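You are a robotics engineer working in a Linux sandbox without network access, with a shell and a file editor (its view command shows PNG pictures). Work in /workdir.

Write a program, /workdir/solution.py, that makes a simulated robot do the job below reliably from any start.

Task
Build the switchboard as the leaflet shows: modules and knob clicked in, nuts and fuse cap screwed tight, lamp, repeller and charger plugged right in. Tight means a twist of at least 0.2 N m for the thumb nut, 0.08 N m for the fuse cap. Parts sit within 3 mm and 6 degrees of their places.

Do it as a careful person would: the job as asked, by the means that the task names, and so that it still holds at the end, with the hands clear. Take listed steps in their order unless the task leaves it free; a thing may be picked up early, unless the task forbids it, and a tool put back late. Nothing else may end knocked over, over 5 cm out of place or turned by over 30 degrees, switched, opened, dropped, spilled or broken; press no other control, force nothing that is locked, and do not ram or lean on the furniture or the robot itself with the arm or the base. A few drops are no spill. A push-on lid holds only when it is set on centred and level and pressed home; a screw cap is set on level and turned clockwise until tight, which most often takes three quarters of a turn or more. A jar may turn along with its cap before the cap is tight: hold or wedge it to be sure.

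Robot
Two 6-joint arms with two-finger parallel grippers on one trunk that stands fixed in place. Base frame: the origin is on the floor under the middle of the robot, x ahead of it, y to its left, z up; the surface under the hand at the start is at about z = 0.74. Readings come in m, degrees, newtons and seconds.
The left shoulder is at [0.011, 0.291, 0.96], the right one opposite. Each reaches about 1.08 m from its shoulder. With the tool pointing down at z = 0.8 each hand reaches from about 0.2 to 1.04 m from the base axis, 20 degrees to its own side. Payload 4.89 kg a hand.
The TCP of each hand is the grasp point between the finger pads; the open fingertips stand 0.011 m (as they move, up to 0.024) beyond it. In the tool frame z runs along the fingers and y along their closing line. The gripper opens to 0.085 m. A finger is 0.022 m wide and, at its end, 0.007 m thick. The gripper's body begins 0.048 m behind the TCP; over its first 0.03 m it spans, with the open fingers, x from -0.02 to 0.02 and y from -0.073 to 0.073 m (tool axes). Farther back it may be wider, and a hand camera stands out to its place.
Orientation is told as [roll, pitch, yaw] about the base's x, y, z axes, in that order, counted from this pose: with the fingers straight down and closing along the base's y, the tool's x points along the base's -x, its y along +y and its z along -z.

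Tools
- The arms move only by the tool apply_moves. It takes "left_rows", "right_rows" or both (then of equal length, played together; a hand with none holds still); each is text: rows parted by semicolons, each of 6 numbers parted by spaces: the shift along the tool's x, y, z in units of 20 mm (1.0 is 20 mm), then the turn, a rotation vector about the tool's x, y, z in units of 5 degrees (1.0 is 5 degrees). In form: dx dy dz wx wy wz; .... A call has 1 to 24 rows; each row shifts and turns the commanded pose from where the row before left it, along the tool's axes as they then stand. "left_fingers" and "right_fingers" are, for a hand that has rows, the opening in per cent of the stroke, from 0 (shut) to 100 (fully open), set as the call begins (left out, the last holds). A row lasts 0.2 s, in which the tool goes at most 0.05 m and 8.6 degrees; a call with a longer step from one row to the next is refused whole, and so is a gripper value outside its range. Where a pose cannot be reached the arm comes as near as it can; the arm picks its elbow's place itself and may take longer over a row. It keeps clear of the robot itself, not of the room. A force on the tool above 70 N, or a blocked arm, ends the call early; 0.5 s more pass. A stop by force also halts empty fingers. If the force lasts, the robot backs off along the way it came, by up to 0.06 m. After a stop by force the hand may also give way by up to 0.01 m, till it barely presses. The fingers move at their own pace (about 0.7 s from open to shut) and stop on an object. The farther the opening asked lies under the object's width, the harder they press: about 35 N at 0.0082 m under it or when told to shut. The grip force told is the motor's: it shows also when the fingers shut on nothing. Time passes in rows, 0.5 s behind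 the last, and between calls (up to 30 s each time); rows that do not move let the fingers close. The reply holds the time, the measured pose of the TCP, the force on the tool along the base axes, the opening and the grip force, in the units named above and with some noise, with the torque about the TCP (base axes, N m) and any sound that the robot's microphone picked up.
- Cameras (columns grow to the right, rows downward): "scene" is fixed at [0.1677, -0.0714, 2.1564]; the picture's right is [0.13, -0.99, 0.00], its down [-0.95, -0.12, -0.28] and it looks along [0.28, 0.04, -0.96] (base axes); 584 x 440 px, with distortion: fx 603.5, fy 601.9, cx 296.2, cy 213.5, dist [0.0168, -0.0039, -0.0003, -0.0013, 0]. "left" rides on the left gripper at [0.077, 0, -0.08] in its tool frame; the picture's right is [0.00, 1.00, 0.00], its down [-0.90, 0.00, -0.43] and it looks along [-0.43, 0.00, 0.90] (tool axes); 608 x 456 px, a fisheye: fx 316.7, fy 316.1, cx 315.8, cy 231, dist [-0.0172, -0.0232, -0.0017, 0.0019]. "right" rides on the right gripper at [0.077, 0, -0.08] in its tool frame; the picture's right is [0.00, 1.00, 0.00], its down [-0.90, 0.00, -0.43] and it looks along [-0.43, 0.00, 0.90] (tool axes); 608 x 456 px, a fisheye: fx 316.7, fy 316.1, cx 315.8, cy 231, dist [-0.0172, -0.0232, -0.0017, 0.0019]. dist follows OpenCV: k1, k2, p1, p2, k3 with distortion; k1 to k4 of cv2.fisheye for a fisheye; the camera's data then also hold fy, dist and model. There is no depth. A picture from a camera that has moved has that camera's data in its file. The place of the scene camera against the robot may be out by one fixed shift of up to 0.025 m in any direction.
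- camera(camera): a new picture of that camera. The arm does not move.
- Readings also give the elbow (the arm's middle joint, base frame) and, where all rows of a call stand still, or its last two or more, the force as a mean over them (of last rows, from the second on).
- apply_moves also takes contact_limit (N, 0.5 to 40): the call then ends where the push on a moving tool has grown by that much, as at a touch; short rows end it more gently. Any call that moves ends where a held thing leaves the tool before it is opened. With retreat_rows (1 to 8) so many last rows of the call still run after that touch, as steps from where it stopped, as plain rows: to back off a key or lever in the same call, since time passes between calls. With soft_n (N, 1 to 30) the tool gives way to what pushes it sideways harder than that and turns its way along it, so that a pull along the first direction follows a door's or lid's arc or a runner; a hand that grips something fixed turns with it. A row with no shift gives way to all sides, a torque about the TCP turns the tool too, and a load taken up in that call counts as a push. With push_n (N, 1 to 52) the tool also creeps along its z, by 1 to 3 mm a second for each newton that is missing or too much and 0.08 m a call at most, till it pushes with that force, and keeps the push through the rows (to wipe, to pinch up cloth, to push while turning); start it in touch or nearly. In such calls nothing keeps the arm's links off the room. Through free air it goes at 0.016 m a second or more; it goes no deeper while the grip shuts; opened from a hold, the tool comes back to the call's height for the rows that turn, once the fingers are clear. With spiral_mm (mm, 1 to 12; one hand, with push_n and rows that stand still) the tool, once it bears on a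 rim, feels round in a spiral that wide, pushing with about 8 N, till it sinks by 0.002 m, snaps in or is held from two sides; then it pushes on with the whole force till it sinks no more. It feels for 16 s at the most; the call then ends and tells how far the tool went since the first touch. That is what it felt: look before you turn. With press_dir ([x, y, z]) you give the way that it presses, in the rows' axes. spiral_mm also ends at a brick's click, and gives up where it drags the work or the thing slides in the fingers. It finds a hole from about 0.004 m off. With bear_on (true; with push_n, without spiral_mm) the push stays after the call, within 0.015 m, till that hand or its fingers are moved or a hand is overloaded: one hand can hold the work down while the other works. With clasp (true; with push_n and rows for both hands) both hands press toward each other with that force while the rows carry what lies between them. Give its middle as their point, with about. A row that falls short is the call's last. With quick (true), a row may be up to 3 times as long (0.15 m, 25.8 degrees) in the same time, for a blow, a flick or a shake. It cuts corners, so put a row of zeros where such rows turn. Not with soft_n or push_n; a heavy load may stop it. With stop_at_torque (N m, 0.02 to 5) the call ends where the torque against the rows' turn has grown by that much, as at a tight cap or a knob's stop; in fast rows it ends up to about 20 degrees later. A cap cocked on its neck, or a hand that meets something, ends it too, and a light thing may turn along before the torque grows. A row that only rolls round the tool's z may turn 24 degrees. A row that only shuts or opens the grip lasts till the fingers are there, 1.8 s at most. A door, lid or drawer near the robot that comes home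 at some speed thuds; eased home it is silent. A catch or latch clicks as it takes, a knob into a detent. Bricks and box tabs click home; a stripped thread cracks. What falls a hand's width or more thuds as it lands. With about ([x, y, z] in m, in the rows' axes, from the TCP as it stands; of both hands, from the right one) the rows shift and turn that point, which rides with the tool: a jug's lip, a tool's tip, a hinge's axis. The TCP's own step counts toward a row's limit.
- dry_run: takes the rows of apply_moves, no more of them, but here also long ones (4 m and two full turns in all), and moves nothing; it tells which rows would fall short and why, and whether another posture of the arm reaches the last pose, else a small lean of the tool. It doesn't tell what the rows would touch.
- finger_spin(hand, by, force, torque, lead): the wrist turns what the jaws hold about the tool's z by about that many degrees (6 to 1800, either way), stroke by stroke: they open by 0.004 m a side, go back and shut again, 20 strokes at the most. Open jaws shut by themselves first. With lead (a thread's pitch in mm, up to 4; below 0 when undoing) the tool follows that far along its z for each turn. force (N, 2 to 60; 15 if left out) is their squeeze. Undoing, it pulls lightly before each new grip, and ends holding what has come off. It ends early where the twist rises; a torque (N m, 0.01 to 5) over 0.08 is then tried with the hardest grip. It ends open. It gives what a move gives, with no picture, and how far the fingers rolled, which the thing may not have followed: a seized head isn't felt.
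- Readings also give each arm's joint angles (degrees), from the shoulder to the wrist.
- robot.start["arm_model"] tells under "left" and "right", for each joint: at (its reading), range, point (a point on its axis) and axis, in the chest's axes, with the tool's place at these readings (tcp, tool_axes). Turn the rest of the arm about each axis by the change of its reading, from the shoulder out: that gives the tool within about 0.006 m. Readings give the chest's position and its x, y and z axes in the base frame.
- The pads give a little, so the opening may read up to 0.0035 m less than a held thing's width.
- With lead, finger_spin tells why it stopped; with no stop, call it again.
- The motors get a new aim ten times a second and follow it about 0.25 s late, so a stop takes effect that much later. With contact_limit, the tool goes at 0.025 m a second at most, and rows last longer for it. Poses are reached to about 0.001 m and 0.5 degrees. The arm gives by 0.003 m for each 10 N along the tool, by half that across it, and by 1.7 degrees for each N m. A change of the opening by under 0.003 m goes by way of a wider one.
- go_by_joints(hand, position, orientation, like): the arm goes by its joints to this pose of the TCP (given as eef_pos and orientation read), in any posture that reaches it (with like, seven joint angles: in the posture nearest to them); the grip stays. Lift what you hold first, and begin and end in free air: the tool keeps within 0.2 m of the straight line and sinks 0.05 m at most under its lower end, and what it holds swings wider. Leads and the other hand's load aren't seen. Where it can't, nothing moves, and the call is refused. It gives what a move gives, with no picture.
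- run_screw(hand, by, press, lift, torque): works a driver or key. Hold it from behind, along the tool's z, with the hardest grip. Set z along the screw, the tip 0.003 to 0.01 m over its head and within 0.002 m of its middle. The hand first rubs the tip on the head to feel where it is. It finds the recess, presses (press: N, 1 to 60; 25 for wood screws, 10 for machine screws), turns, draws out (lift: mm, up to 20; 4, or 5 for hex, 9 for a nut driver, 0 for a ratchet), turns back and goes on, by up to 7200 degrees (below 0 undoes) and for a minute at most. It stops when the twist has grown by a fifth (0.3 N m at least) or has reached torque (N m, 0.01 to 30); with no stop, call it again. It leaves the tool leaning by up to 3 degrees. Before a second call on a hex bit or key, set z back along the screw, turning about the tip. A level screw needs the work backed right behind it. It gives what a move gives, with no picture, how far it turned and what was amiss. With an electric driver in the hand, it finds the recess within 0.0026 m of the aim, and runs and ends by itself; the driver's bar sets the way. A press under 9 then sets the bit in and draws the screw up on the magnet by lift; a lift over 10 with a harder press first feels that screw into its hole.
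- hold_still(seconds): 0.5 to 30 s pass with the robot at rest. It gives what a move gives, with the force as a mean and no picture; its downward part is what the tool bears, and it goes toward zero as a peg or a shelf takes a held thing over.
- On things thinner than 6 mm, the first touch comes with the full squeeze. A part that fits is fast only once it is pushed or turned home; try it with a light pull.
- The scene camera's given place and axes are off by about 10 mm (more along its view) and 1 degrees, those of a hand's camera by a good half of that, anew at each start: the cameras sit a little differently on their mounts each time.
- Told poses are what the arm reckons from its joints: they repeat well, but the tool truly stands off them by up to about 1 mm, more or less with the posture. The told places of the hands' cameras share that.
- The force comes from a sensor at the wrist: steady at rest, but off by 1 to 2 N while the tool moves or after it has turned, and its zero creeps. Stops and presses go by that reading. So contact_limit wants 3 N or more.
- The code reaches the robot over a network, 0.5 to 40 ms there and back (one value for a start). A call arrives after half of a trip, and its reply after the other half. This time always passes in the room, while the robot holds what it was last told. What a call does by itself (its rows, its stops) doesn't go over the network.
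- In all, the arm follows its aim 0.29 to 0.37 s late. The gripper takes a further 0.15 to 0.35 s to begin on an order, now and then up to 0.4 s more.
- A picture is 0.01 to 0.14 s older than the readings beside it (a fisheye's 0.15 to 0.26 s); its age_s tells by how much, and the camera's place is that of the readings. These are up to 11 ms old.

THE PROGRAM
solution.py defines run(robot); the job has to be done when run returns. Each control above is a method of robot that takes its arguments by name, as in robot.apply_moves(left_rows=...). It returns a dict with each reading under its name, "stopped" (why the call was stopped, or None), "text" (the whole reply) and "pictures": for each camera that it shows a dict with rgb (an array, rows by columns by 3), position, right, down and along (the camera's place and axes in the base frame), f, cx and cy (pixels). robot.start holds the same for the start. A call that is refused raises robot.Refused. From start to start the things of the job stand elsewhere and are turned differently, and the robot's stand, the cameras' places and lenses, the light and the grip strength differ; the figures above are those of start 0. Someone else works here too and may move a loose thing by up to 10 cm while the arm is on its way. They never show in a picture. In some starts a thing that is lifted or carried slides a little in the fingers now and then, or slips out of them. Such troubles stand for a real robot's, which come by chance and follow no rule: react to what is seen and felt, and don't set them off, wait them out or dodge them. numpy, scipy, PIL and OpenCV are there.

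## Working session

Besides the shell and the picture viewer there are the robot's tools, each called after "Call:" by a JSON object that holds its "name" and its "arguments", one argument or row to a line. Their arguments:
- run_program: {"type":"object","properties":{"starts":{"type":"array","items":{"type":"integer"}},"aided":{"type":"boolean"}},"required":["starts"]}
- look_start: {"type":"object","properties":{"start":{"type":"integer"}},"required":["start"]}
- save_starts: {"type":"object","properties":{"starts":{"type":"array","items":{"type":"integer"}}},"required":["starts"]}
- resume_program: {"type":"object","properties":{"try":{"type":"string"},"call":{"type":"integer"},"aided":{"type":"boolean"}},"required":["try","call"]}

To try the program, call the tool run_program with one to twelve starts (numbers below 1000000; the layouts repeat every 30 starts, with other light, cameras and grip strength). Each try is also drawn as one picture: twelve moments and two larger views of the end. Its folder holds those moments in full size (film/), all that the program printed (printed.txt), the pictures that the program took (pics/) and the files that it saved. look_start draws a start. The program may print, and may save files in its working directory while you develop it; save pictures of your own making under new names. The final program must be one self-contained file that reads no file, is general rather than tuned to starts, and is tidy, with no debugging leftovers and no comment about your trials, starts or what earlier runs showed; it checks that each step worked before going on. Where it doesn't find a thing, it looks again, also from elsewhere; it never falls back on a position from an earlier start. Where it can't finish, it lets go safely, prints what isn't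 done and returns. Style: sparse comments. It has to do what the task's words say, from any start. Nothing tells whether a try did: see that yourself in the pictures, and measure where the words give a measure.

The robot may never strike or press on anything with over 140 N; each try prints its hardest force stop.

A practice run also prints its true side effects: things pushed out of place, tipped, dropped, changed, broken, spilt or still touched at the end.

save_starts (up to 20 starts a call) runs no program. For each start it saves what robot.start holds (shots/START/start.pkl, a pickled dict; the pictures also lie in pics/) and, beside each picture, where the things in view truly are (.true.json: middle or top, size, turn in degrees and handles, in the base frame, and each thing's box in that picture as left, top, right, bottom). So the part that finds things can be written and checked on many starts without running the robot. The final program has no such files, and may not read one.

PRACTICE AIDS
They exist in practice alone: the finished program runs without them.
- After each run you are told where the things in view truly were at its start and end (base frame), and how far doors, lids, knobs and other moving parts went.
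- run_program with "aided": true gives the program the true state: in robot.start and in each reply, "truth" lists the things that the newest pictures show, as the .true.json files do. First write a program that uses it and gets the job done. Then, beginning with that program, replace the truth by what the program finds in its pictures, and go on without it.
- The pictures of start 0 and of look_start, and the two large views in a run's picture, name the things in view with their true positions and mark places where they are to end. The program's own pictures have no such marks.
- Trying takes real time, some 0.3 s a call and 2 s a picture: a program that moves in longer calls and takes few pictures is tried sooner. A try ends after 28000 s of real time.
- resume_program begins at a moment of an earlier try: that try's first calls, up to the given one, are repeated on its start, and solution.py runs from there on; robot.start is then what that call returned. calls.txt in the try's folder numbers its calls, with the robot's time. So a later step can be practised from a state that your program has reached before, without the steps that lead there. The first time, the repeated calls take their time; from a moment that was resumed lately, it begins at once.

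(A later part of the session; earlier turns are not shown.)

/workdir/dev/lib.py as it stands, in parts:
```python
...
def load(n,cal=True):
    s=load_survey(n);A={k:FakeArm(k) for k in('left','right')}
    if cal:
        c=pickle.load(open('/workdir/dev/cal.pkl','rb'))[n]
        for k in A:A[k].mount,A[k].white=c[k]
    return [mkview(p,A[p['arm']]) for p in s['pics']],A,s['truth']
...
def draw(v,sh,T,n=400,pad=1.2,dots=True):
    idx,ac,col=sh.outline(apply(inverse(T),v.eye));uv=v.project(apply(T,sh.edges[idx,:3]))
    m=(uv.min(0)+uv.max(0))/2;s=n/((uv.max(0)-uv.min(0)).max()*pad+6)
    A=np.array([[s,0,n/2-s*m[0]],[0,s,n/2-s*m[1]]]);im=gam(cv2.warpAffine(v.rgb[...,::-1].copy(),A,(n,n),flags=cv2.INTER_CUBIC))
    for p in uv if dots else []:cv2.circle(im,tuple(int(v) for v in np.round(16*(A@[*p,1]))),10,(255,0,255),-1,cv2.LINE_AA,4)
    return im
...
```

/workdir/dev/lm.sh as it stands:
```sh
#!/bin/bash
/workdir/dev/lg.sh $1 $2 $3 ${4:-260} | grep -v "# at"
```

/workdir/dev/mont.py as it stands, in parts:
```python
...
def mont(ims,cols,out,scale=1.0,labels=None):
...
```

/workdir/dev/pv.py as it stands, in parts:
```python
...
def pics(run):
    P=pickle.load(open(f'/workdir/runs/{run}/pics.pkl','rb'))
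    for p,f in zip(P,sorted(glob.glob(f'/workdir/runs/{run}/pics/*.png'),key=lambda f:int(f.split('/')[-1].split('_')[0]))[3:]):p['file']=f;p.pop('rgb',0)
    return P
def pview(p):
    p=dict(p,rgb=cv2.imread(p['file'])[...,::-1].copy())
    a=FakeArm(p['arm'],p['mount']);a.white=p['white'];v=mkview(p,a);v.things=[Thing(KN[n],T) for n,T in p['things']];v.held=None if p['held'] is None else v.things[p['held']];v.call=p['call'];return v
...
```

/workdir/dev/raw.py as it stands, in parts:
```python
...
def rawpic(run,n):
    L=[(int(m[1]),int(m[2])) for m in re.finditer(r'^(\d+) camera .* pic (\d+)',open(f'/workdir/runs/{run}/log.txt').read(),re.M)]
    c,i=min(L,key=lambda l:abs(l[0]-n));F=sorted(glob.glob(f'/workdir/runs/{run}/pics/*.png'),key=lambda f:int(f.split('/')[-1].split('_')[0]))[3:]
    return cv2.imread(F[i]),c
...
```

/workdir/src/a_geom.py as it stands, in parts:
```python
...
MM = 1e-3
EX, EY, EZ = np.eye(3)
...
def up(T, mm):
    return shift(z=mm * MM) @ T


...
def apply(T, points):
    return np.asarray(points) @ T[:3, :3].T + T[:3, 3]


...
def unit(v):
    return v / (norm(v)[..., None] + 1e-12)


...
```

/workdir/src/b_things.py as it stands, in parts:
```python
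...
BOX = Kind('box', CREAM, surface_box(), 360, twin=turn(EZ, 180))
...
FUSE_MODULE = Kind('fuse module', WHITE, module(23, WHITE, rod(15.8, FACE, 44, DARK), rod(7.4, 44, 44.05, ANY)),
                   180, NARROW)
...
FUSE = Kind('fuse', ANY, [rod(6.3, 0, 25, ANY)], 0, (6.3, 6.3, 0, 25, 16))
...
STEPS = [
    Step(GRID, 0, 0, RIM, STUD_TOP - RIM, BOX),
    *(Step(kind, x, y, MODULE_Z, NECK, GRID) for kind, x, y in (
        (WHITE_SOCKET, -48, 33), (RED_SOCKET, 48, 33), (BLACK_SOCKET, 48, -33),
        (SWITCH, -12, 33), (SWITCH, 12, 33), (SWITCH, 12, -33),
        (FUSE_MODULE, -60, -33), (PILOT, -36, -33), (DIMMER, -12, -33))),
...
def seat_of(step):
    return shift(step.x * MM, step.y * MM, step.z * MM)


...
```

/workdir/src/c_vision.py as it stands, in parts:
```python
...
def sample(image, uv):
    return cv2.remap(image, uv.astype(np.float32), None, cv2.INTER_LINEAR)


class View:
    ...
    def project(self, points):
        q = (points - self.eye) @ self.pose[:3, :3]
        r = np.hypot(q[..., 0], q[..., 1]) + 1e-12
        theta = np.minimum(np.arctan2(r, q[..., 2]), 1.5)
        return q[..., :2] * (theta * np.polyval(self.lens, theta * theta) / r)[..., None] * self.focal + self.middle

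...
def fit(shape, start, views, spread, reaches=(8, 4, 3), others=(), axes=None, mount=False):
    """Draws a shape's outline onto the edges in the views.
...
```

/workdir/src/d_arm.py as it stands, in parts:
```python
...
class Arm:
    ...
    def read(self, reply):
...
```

View /workdir/view/a.png

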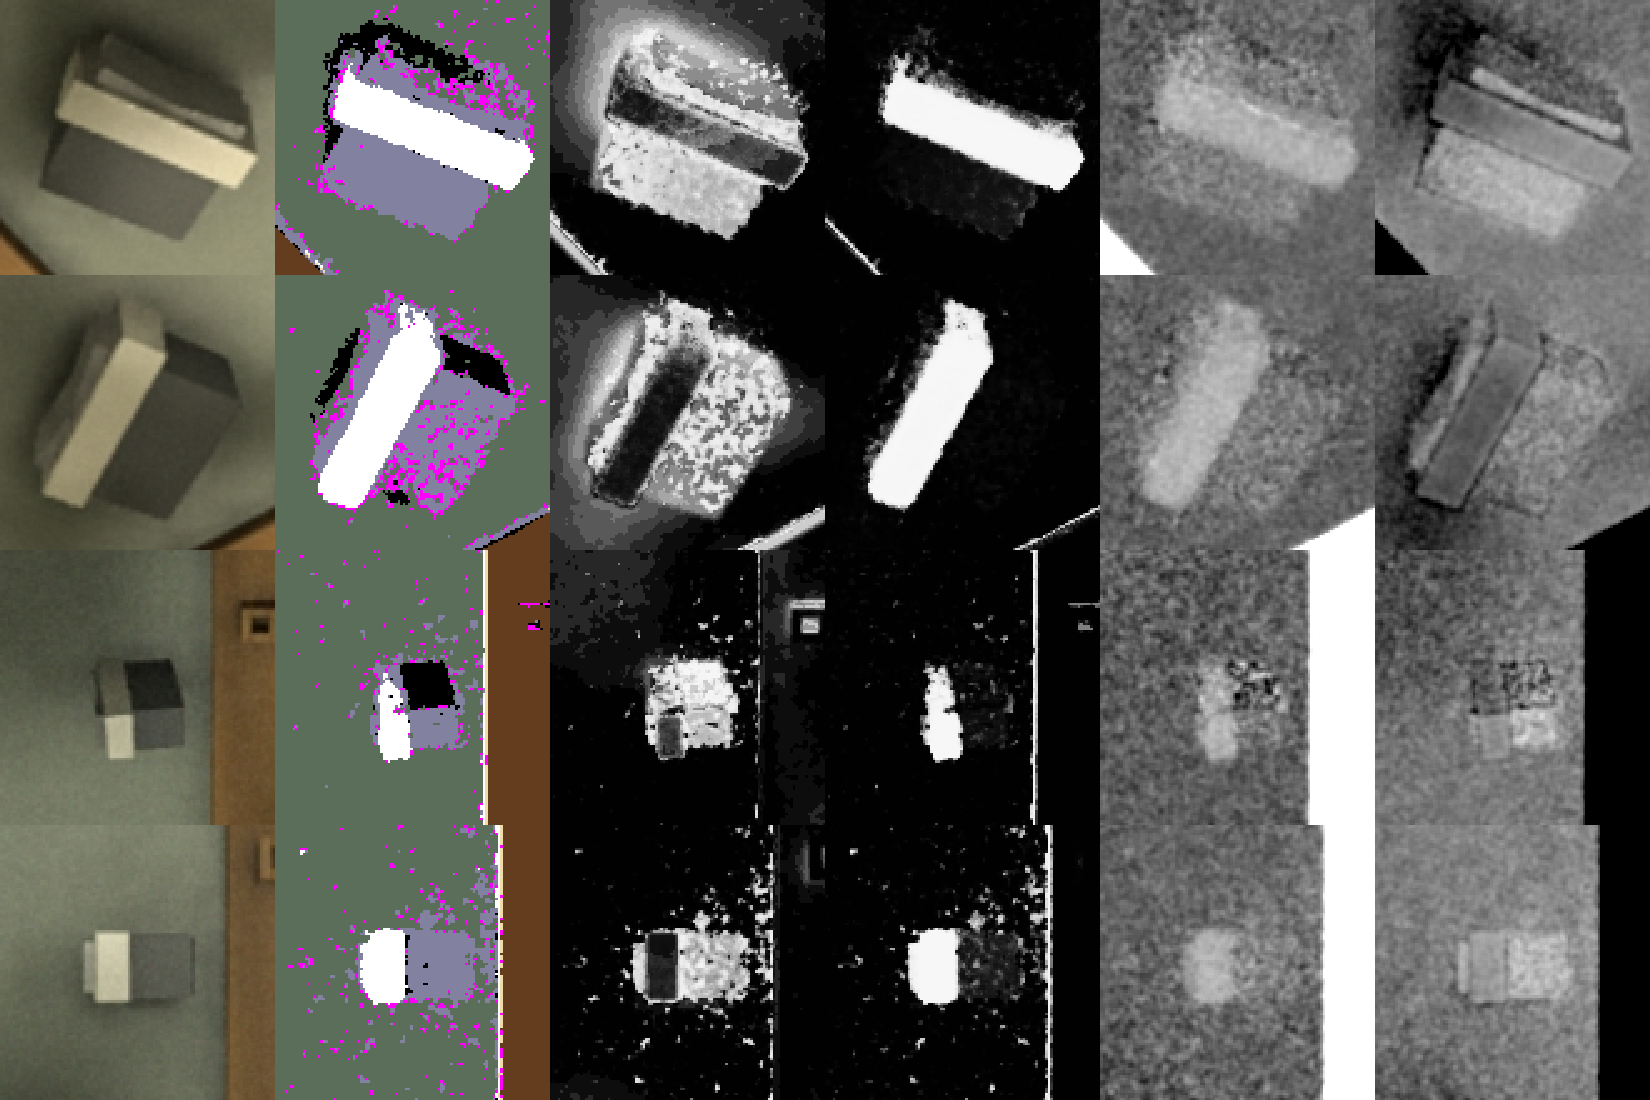

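```bash
cd /workdir && dev/lm.sh 033_start62 552 600 210 | grep -v "^[0-9]* t[0-9]* r {fingers: 100.0" | head -70; sed -n 120,278p src/c_vision.py
```

```text
552 t1438 r {fingers: 0.0,rows: 3} p[ 473.5 -409.1 781. ] o[-0.1,-0.1,-19.7] F[0.1,-0.5,0.0] M[0.09,0.02,0.01] w6.5 g31.9 
553 t1440 r {rows: 4} p[ 473.1 -408.9 810.9] o[-0.1,-0.1,-19.7] F[0.4,-0.2,-0.8] M[0.02,0.05,-0.01] w6.5 g31.7 
554 t1445 r {rows: 22} p[615.7 103.2 900.7] o[-0.2,0.3,40.2] F[-3.5,1.7,1.6] M[-0.23,-0.5,-0.03] w6.5 g32.1 
# EVENT DROP fuse at -60.4 -32.6 120.5
555 t1446 r {fingers: 17.0,rows: 3} p[615.8 103. 900.5] o[-0.2,0.2,40.2] F[-3.3,1.8,1.7] M[-0.25,-0.46,-0.04] w14.9 g0.0 
556 t1448 r {rows: 2} p[616. 102.9 935.7] o[-0.2,0.2,40.2] F[-2.5,2.3,1.9] M[-0.32,-0.34,-0.03] w14.9 g0.1 
557 t1449 r {fingers: 0.0,rows: 3} p[616. 102.9 935.8] o[-0.2,0.2,40.2] F[-3.5,2.3,2.0] M[-0.31,-0.49,-0.04] w0.0 g26.5 
# EVENT TROUBLE the fuse slipped out
558 t1451 r {fingers: 7.03,rows: 3} p[616. 102.9 935.8] o[-0.2,0.2,40.2] F[-3.8,1.9,1.6] M[-0.26,-0.52,-0.04] w5.9 g0.1 
559 t1452 r {soft_n: 30,rows: 1} p[616. 102.9 935.8] o[-0.2,0.2,40.2] F[0.1,0.2,0.2] M[-0.02,0.01,0.0] w5.9 g0.0 
560 t1454 r {rows: 7} p[616.1 102.8 990.7] o[-0.2,0.2,40.2] F[0.4,0.0,-0.3] M[-0.01,0.06,-0.01] w5.9 g0.0 
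# STEP 13 fuse
562 pic 155
564 pic 156
# fit sight_box [155,156] 0.1 0.1 -0.1 0.0 -0.0 -0.0 s0.74
# EVENT on box [155,156] -61.0 -31.3 91.2 151.9 -3.4 75.9 s57 l51
566 pic 157
568 pic 158
# EVENT review 616.0 102.9 935.8 -> 22 things
570 pic 159
572 pic 160
# EVENT review 473.5 -408.8 740.5 -> 22 things
574 pic 161
576 pic 162
# refine study fuse [161,162] 0.0 1.2 -1.2 6.4 -3.7 -2.6 s0.56 l0.60
# study fuse 613.2 94.1 809.3 0.0 -22.0 -111.1
# plan (cost 0.83 lean 20 w6.3 slack 6/3,8.7 -0.0 36.3 180.0 20.0 -0.0,615.0 102.2 809.6 0.2 -0.1 -154.7)
577 t1496 r {fingers: 21.45,rows: 14} p[615.1 98.9 881.5] o[-0.2,2.3,68.7] F[-1.7,1.3,1.3] M[-0.19,-0.21,0.0] w18.9 g0.2 
578 pic 163
# refine grip fuse [163] 0.6 -1.3 -0.2 -1.5 -0.6 -2.8 s0.51 l0.60
# refine grip fuse [161,162,163,163] 0.4 -0.0 0.2 1.0 -0.0 1.9 s0.52 l0.60
579 t1498 r {soft_n: 30,rows: 1} p[615.1 98.9 881.5] o[-0.2,2.3,68.6] F[-0.1,0.3,0.4] M[-0.05,-0.02,0.0] w18.9 g0.2 
580 t1499 r {soft_n: 30,rows: 3} p[615.8 99. 874.2] o[0.0,2.0,71.7] F[0.0,0.1,-0.4] M[-0.02,-0.01,0.0] w18.9 g0.0 
581 t1500 r {soft_n: 30,rows: 2} p[614.2 99.7 874. ] o[0.0,2.0,71.7] F[0.3,-0.5,-0.2] M[0.07,0.05,-0.02] w18.9 g0.1 
582 t1502 r {contact_limit: 6,rows: 2} p[614.4 98.7 847.6] o[0.0,2.0,71.7] F[-0.4,0.7,0.6] M[-0.11,-0.05,0.04] w18.9 g0.1 
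583 t1504 r {fingers: 0.0,rows: 3} p[614.4 98.7 847.6] o[0.0,2.0,71.7] F[-0.5,0.9,0.8] M[-0.15,-0.05,0.04] w6.5 g31.8 
584 t1505 r {rows: 4} p[614.3 98.6 877.2] o[0.0,2.0,71.7] F[-0.9,1.2,-0.1] M[-0.17,-0.1,0.01] w6.5 g32.1 
585 t1509 r {rows: 14} p[606.4 98.5 870.2] o[-0.2,-19.8,25.1] F[2.9,-0.8,-0.9] M[0.12,0.3,0.17] w6.5 g31.4 
586 pic 164
# fit check_hold [164] 1.0 -0.6 0.0 0.0 0.0 -0.0 s0.44
# fit check_hold [164] -0.0 0.0 -3.5 0.0 0.0 0.0 s0.35
# fit check_hold [164] 5.1 -0.3 -3.9 0.0 -6.9 -0.0 s0.55
# fit sight_box [164] -0.4 -0.2 0.2 -0.0 0.0 -0.0 s0.81
# fit take_aim [164] 0.2 -0.1 -0.0 -0.0 -0.0 -0.0 s0.73
587 t1510 r {soft_n: 30,rows: 1} p[606.4 98.4 870.2] o[-0.2,-19.8,25.1] F[0.1,0.1,0.0] M[0.0,0.01,0.0] w6.5 g31.8 
588 t1511 r {soft_n: 30,rows: 3} p[607.3 99.2 862.9] o[-0.2,-19.8,25.1] F[-0.2,0.2,0.0] M[-0.03,-0.01,0.0] w6.5 g31.4 
589 t1512 r {soft_n: 30,rows: 2} p[606.6 100.2 863.8] o[-0.2,-19.8,25.6] F[-0.2,-0.2,0.3] M[0.01,-0.01,-0.02] w6.5 g31.8 
590 t1514 r {contact_limit: 4,rows: 7} p[606.7 100.2 856.1] o[-0.2,-19.8,25.6] F[-0.3,0.3,-0.2] M[-0.01,-0.13,0.0] w6.5 g31.7 ["TOUCH5"]
591 t1518 r {push_n: 8,spiral_mm: 4,rows: 5} p[609.9 101.8 847.6] o[0.0,-21.7,25.4] F[0.3,-0.3,1.2] M[0.01,-0.09,0.0] w6.5 g32.1 [went: [0.0031,0.0015,-0.0081],stopped in row 5 (right hand): it sank and bears a
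# insert True -4.5 -0.7 0.6 -0.1 1.8 0.2
592 t1520 r {fingers: 14.65,rows: 3} p[609.8 101.8 847.6] o[0.0,-21.7,25.4] F[-0.2,-0.3,-0.2] M[0.04,-0.03,0.01] w12.7 g0.1 
593 t1521 r {soft_n: 30,rows: 1} p[609.8 101.8 847.6] o[0.0,-21.7,25.4] F[0.2,0.1,0.1] M[-0.01,0.03,0.0] w12.7 g0.1 
594 t1523 r {rows: 7} p[609.9 101.9 902.1] o[0.0,-21.7,25.4] F[-0.1,0.1,-0.9] M[0.01,-0.03,-0.01] w12.7 g0.0 
595 pic 165
# fit sight_box [165] 0.0 0.3 0.0 -0.0 0.0 0.0 s0.81
# refine sits fuse [165] -0.2 0.3 -2.6 1.5 0.7 -0.0 s0.44 l0.60
# STEP 14 knob
CHK s14 595
597 pic 166
599 pic 167
# fit sight_box [166,167] 0.2 -0.2 0.1 0.0 -0.0 -0.0 s0.74
        return result


class Change(View):
    """A view that speaks against things where an earlier one from the same place shows the same."""

    def __init__(self, view, before, moved_by):
        vars(self).update(vars(view))
        uv = plane(*map(np.arange, view.free.shape), 0)[..., 1::-1]
        uv = before.project(apply(inverse(moved_by), view.eye + 0.27 * view.rays(uv)))
        free = view.free * sample(before.free, uv) > 0.9
        earlier = before.image * np.median(view.image[free] / (sample(before.image, uv)[free] + 0.1), 0)
        was = min((sample(earlier, uv + step) for step in itertools.product(range(-4, 5), repeat=2)),
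                  key=lambda image: np.abs(image - view.image)[free].mean())
        near = np.ones((3, 3), np.uint8)
        change = np.maximum(view.image - cv2.dilate(was, near), cv2.erode(was, near) - view.image).max(-1)
        fresh = cv2.morphologyEx((free & (change > 3 + 0.08 * was.mean(-1))).astype(np.uint8), cv2.MORPH_OPEN, near)
        self.fresh = cv2.erode(cv2.dilate(fresh, near, iterations=5), near, iterations=4).astype(np.float32)

    def votes_at(self, uv):
        votes, fresh = super().votes_at(uv), sample(self.fresh, uv)[..., None]
        votes[..., ANY] = 1
        return fresh * votes + (1 - fresh) * (votes - 1) / 2


def first_depth(things, eye, rays):
    """How far each ray from eye goes before it meets one of the things."""
    depth = np.full(len(rays), np.inf)
    for thing in things:
        shape, T, to = thing.shape, thing.pose, thing.centre - eye
        near = np.flatnonzero(to @ to - (rays @ to) ** 2 < shape.radius ** 2)
        if len(near):
            depth[near] = np.minimum(depth[near], shape.cast(apply(inverse(T), eye), rays[near] @ T[:3, :3])[0])
    return depth


class Edges:
    """The steps in colour that a view shows across the outline of a shape."""

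    def __init__(self, view, shape, T, reach, others):
        index, across, colours = shape.outline(apply(inverse(T), view.eye))
        points = apply(T, shape.edges[index, :3])
        uv = view.project(points)
        seen = first_depth(others, view.eye, unit(points - view.eye)) > norm(points - view.eye) - 1.5 * MM
        if len(index):
            seen &= sample(view.free, uv[None])[0] > 0.9
        self.count = seen.sum()
        if not self.count:
            return
        index, across, colours, self.points, self.uv = index[seen], across[seen], colours[seen], points[seen], uv[seen]
        slope = np.stack([view.project(self.points + 1e-5 * e) - self.uv for e in np.eye(3)], -1) / 1e-5
        along = np.einsum('nij,nj->ni', slope, shape.edges[index, 3:6] @ T[:3, :3].T)
        self.length = norm(along) * shape.edges[index, 13]
        along = unit(along)
        normal = along[:, ::-1] * (-1, 1)
        normal *= np.sign(np.einsum('ni,nij,nj->n', normal, slope, across @ T[:3, :3].T))[:, None]
        self.slope = np.einsum('ni,nij->nj', normal, slope)
        self.index, self.normal = index, normal

        steps = np.arange(-reach - 2.5, reach + 2.6, 0.5)
        line = self.uv[:, None] + steps[:, None] * normal[:, None]
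        profile = sum(sample(view.image, line + k * along[:, None]) for k in (-1.2, 0, 1.2)) / 3
        change = norm(profile[:, 5:-3] - profile[:, 3:-5])
        before, here, after = change[:, :-2], change[:, 1:-1], change[:, 2:]
        floor = 2.0 + 0.025 * profile[:, 5:-5].mean(-1)
        strength = (here >= before) * (here > after) * here ** 2 / (here ** 2 + floor ** 2) * (here > 0.6 * floor)
        strength *= sample(view.free, line[:, 5:-5]) * view.agreement(profile, colours)
        offset = steps[5:-5] + 0.25 * (before - after) / np.minimum(before - 2 * here + after, -1e-6)
        best = np.argsort(-strength, 1)[:, :5]
        self.strength = np.take_along_axis(strength, best, 1)
        self.offset = np.take_along_axis(offset, best, 1) * (self.strength > 0)


def fit(shape, start, views, spread, reaches=(8, 4, 3), others=(), axes=None, mount=False):
    """Draws a shape's outline onto the edges in the views.

    spread tells how far the start may be off (mm and degrees, along axes). With mount, the camera's
    turn about the TCP is fitted too. Gives the pose and the share of the outline that lies on edges.
    """
    T = start.copy()
    frame = np.kron(np.eye(2), np.eye(3) if axes is None else axes[:3, :3])
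    scale = np.r_[np.array(spread[:3]) * MM, np.radians(spread[3:])]
    rest = [0.01 if mount else 1e-8] * 3 + [0.4 * MM if len(views) > 1 else 1e-8] * (3 * len(views))
    prior = np.diag(1 / np.r_[scale, rest] ** 2)
    prior[:6, :6] = frame @ prior[:6, :6] @ frame.T
    total, support = np.zeros(len(prior)), 0.0
    for reach in reaches:
        centre = apply(T, shape.centre)
        found, rows = [], []
        for i, view in enumerate(views):
            sway = slice(9 + 3 * i, 12 + 3 * i)
            e = Edges(view, shape, shift(*total[sway]) @ T, reach, others)
            if e.count:
                J = np.zeros((e.count, len(prior)))
                J[:, :3] = J[:, sway] = e.slope
                J[:, 3:6] = np.cross(e.points - centre, e.slope)
                J[:, 6:9] = -np.cross(e.points - view.tool[:3, 3], e.slope) @ view.tool[:3, :3]
                found.append(e)
                rows.append(J)
        if sum(e.count for e in found) < 8:
            return T, 0.0
        J = np.concatenate(rows)
        offset, strength, length = (np.concatenate([getattr(e, name) for e in found])
                                    for name in ('offset', 'strength', 'length'))
        x = np.zeros(len(prior))
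        for blur in np.geomspace(reach / 2, max(0.6, reach / 8), 10):
            pull = strength * np.exp(-0.5 * ((offset - (J @ x)[:, None]) / blur) ** 2)
            hold = pull.sum(1) + 1e-9
            weight = hold / (hold + 0.25) * length / (2 * blur ** 2)
            x = np.linalg.solve(J.T @ (J * weight[:, None]) + prior,
                                J.T @ (weight * (pull * offset).sum(1) / hold) - prior @ total)
        total += x
        T = shift(*x[:3]) @ about(centre, pose(rotation(x[3:6]))) @ T
        close = strength * np.exp(-0.5 * (offset - (J @ x)[:, None]) ** 2)
        support = length @ close.max(1) / length.sum()
        if mount:
            views[0].arm.mount = pose(rotation(x[6:9])) @ views[0].arm.mount
            for view in views:
                view.place()
    return T, support


def find_fingers(views):
    """Shifts the camera's mount till the open fingers stand where the mean of the views shows them."""
    arm = views[0].arm
    mean = copy.copy(views[0])
    mean.image = np.mean([view.image for view in views], 0)
    mean.free = np.ones_like(mean.free)
    solids = gripper(STROKE).solids
    pads = Shape([Solid(s.corners / MM, ANY, crease=80) for s in solids[:2]])
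    index, across, colours = gripper(STROKE).outline(arm.mount[:3, 3])
    rim = (colours.min(1) == NOTHING) & (gripper(STROKE).owner[index] < 2)
    points = gripper(STROKE).edges[index[rim], :3]
    outward = across[rim] * np.where(colours[rim, 1:] == NOTHING, 1.2, -1.2) * MM
    shifts = np.array(list(itertools.product(np.arange(-24, 25, 1.5) * MM, repeat=3)))[::2]
    light = np.minimum(mean.image.mean(-1), 0.7 * np.median(mean.image))
    inside, outside = (sample(light, mean.project(apply(mean.tool, points + s * outward + shifts[:, None])))
                       for s in SIDES)
    T = mean.tool @ shift(*shifts[(outside - inside).sum(1).argmax()])
    T, _ = fit(pads, T, [mean], (3, 3, 3, 1e-3, 1e-3, 1e-3), (6, 4, 3, 3), [Thing(Kind('hand', DARK, solids[2:]), T)])
    arm.mount = inverse(T) @ mean.tool @ arm.mount
    for view in views:
        view.place()


def bench_colour(views):
    """The commonest dull colour at the height of the bench."""
    spots = np.stack(np.meshgrid(np.arange(0.3, 0.9, 0.005), np.arange(-0.5, 0.4, 0.005), BENCH_Z), -1)[:, :, 0]
    pixels = []
    for view in views:
        uv = view.project(spots)
        pixels.append(sample(cv2.blur(view.image, (5, 5)), uv)[sample(view.free, uv) > 0.9] + 1)
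    pixels = np.concatenate(pixels)
    tint = np.log(pixels[:, ::2] / pixels[:, 1:2])
    bins = np.arange(-0.35, 0.2, 0.01)
    counts = ndimage.gaussian_filter(np.histogram2d(*tint.T, (bins, bins))[0], 1)
    peak = bins[list(np.unravel_index(counts.argmax(), counts.shape))] + 0.005
    alike = norm(tint - peak) < 0.03
    return np.insert(np.exp(tint[alike].mean(0)), 1, 1) * np.median(pixels[alike, 1])
```

```bash
cd /workdir && cat > dev/t16.py <<'E'
"""crops of the fuse holder before and after the fuse went in"""
from pv import *
import re
ims=[];lab=[]
D=[]
for f in sorted(glob.glob('/workdir/runs/0[23]*_start*/pics.pkl')):
    run=f.split('/')[-2];L=open(f'/workdir/runs/{run}/log.txt').read()
    if 'STEP 14 knob' not in L or 'STEP 13 fuse' not in L:continue
    def after(s,n=2):return [int(x) for x in re.findall(r'pic (\d+)',L[L.index(s):])[:n]]
    m=re.findall(r'refine sits fuse \[(\d+)\]',L)
    if not m:continue
    try:P=pics(run)
    except Exception as e:print(run,e);continue
    noted='sight_box [%d, %d]'%tuple(after('STEP 13 fuse')) in L
    if not noted:continue
    ids=after('STEP 13 fuse')+[int(m[-1])]+after('STEP 14 knob')
    D.append((run,[P[i] for i in ids]))
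pickle.dump(D,open('/workdir/dev/fuse.pkl','wb'))
print(len(D))
for run,ps in D[-14:]:
    for p in ps:
        v=pview(p);B=[t for t in v.things if t.kind is BOX][0].pose
        ims.append(draw(v,FUSE.shape,up(B@seat_of(STEPS[13]),5),180,2.0,False));lab.append(run[9:])
mont(ims,10,'view/a.png',1,lab)
E
python dev/t16.py
```

```text
18
```

View /workdir/view/a.png

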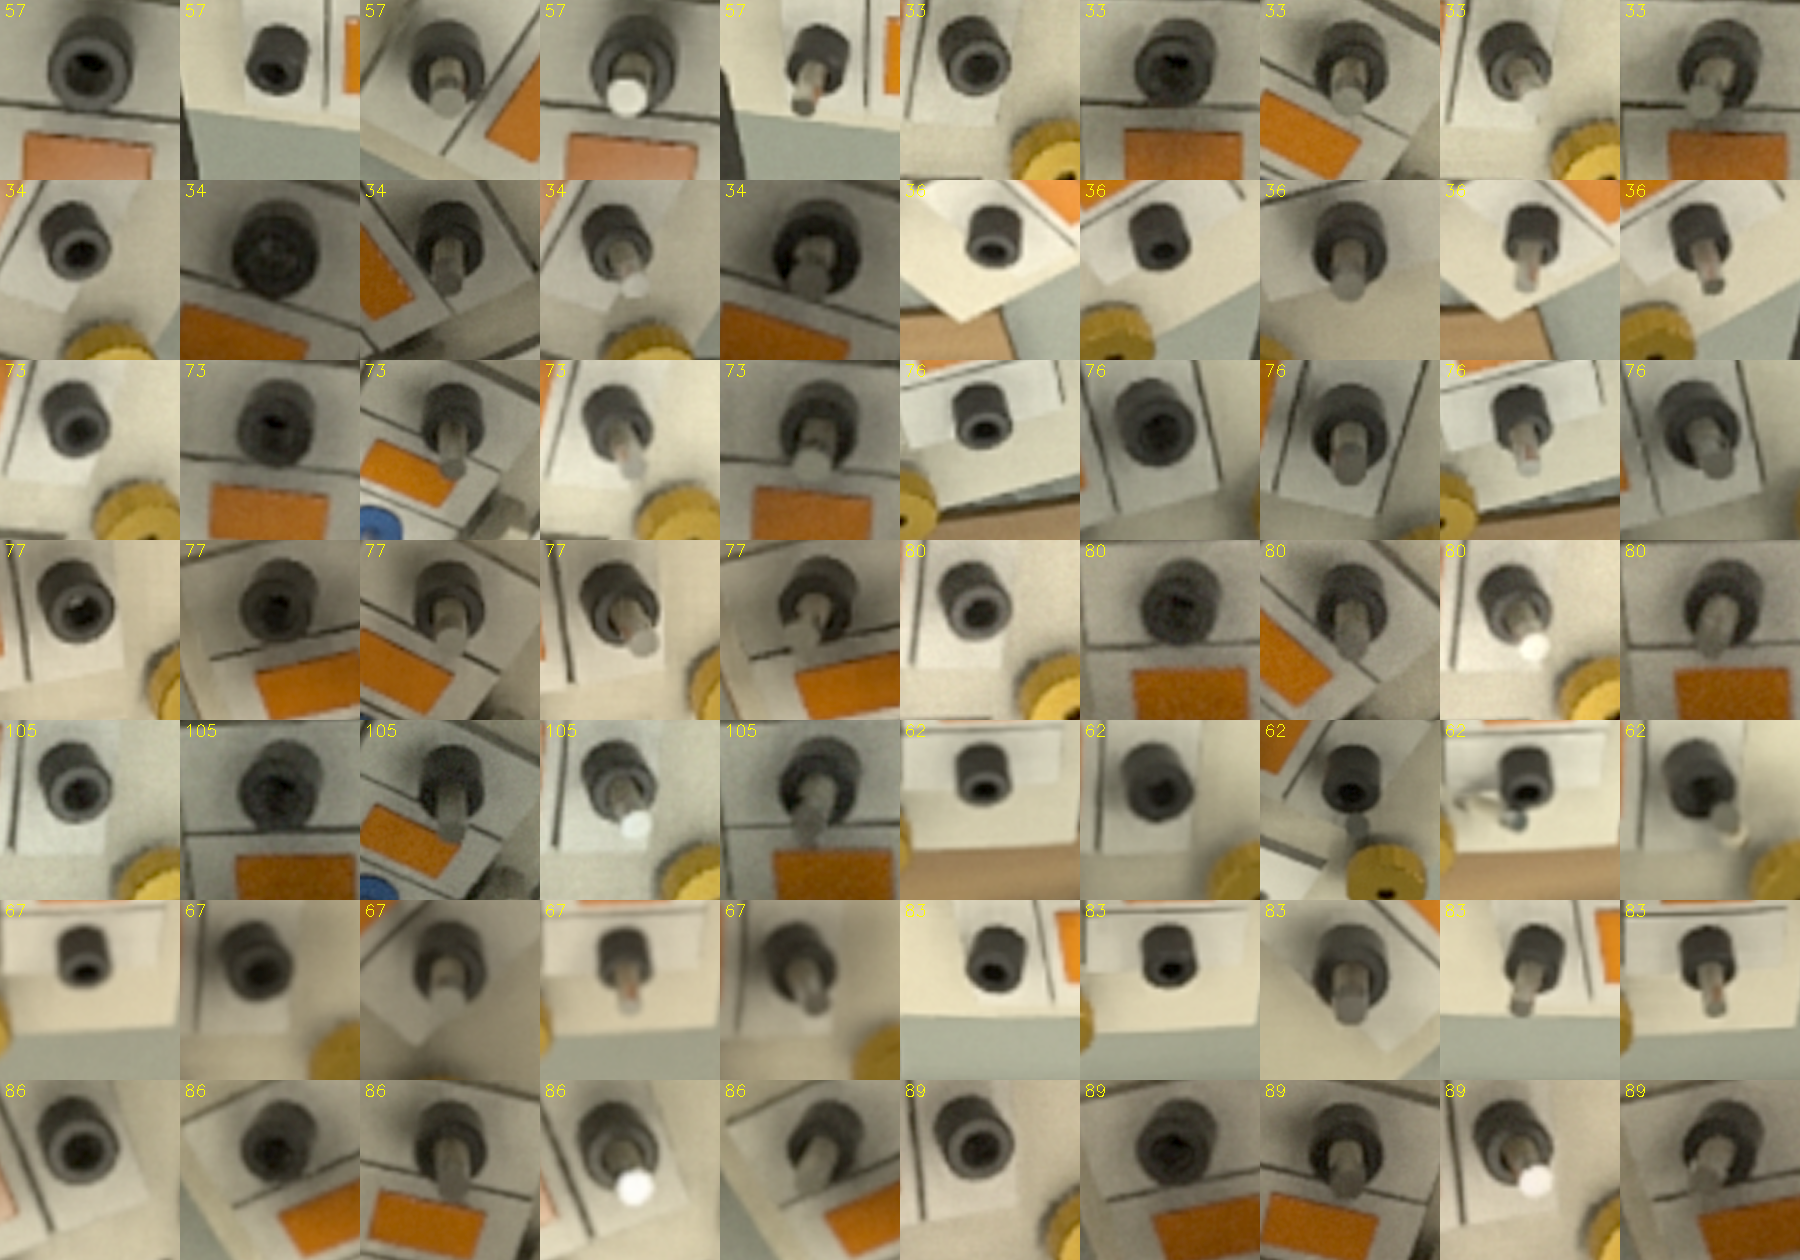

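```bash
cd /workdir && cat > dev/t17.py <<'E'
from pv import *
D=pickle.load(open('/workdir/dev/fuse.pkl','rb'))
for run,ps in D:
    out=[]
    for p in ps:
        v=pview(p);B=[t for t in v.things if t.kind is BOX][0].pose
        host=min((t for t in v.things if t.kind is FUSE_MODULE),key=lambda t:0)
        T,s=fit(host.shape,host.pose,[v],(1,1,.05,.01,.01,.1),(4,3),[t for t in v.things if t is not host and t.kind is not FUSE])
        mouth=apply(T,44*MM*EZ)
        near=unit((v.eye-mouth)*(1,1,0))
        a=sample(v.image,v.project(np.array([mouth+MM*EZ*z for z in(0,1,2)]+[mouth+(8*near-3*EZ)*MM]))[None])[0].mean(-1)
        out.append(' '.join('%4.2f'%(x/a[3]) for x in a[:3]))
    print(run[4:].ljust(9),' | '.join(out))
E
python dev/t17.py
```

```text
start11   0.36 0.35 0.35 | 0.28 0.28 0.28 | 2.17 2.24 2.30 | 2.04 1.95 1.90 | 2.49 2.44 2.34
start16   0.04 0.08 0.27 | 0.42 0.42 0.43 | 1.64 1.61 1.54 | 2.05 2.21 2.34 | 1.68 1.80 2.00
start3    0.60 0.61 0.60 | 0.40 0.42 0.43 | 1.83 1.81 1.78 | 2.80 3.01 3.26 | 1.27 1.21 1.19
start5    0.16 0.25 0.45 | 0.19 0.20 0.25 | 2.10 2.00 1.97 | 3.26 3.34 3.40 | 2.44 2.57 2.72
start57   0.34 0.43 0.45 | 0.20 0.22 0.26 | 1.66 1.48 1.35 | 1.56 1.66 2.20 | 2.49 2.54 2.60
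start33   0.52 0.52 0.52 | 0.29 0.30 0.28 | 1.77 1.76 1.74 | 2.23 2.46 2.80 | 1.81 1.78 1.76
start34   0.21 0.22 0.24 | 0.60 0.55 0.49 | 2.66 2.69 2.57 | 2.50 2.64 2.88 | 1.21 1.14 1.10
start36   0.34 0.42 0.59 | 0.25 0.30 0.37 | 1.77 1.77 1.79 | 2.72 2.80 2.91 | 2.12 2.24 2.39
start73   0.32 0.34 0.40 | 0.34 0.34 0.33 | 1.38 1.60 1.85 | 2.00 2.11 2.28 | 1.34 1.24 1.11
start76   0.20 0.27 0.45 | 0.22 0.23 0.23 | 1.77 1.65 1.49 | 2.80 2.91 2.99 | 1.73 1.79 1.87
start77   0.25 0.25 0.21 | 0.24 0.25 0.27 | 2.05 1.92 1.82 | 2.55 2.67 2.83 | 2.07 2.03 2.00
start80   0.44 0.42 0.41 | 0.41 0.39 0.38 | 1.92 1.99 2.07 | 2.01 2.14 2.40 | 1.96 1.88 1.82
start105  0.38 0.36 0.35 | 0.23 0.26 0.29 | 1.59 1.80 1.98 | 2.12 2.20 2.32 | 2.00 1.95 1.95
start62   0.10 0.23 0.52 | 0.21 0.22 0.21 | 0.09 0.11 0.13 | 0.13 0.21 0.42 | 0.23 0.23 0.23
start67   0.20 0.36 0.65 | 0.29 0.31 0.33 | 2.22 2.08 2.02 | 2.51 2.61 2.70 | 2.51 2.71 2.93
start83   0.12 0.17 0.28 | 0.06 0.15 0.37 | 1.29 1.29 1.28 | 2.34 2.46 2.59 | 2.46 2.60 2.74
start86   0.34 0.30 0.28 | 0.24 0.24 0.25 | 1.84 1.84 1.84 | 2.44 2.58 2.68 | 2.04 2.15 2.27
start89   0.50 0.50 0.44 | 0.34 0.35 0.33 | 1.94 1.98 2.01 | 2.50 2.64 2.83 | 2.34 2.36 2.38
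```

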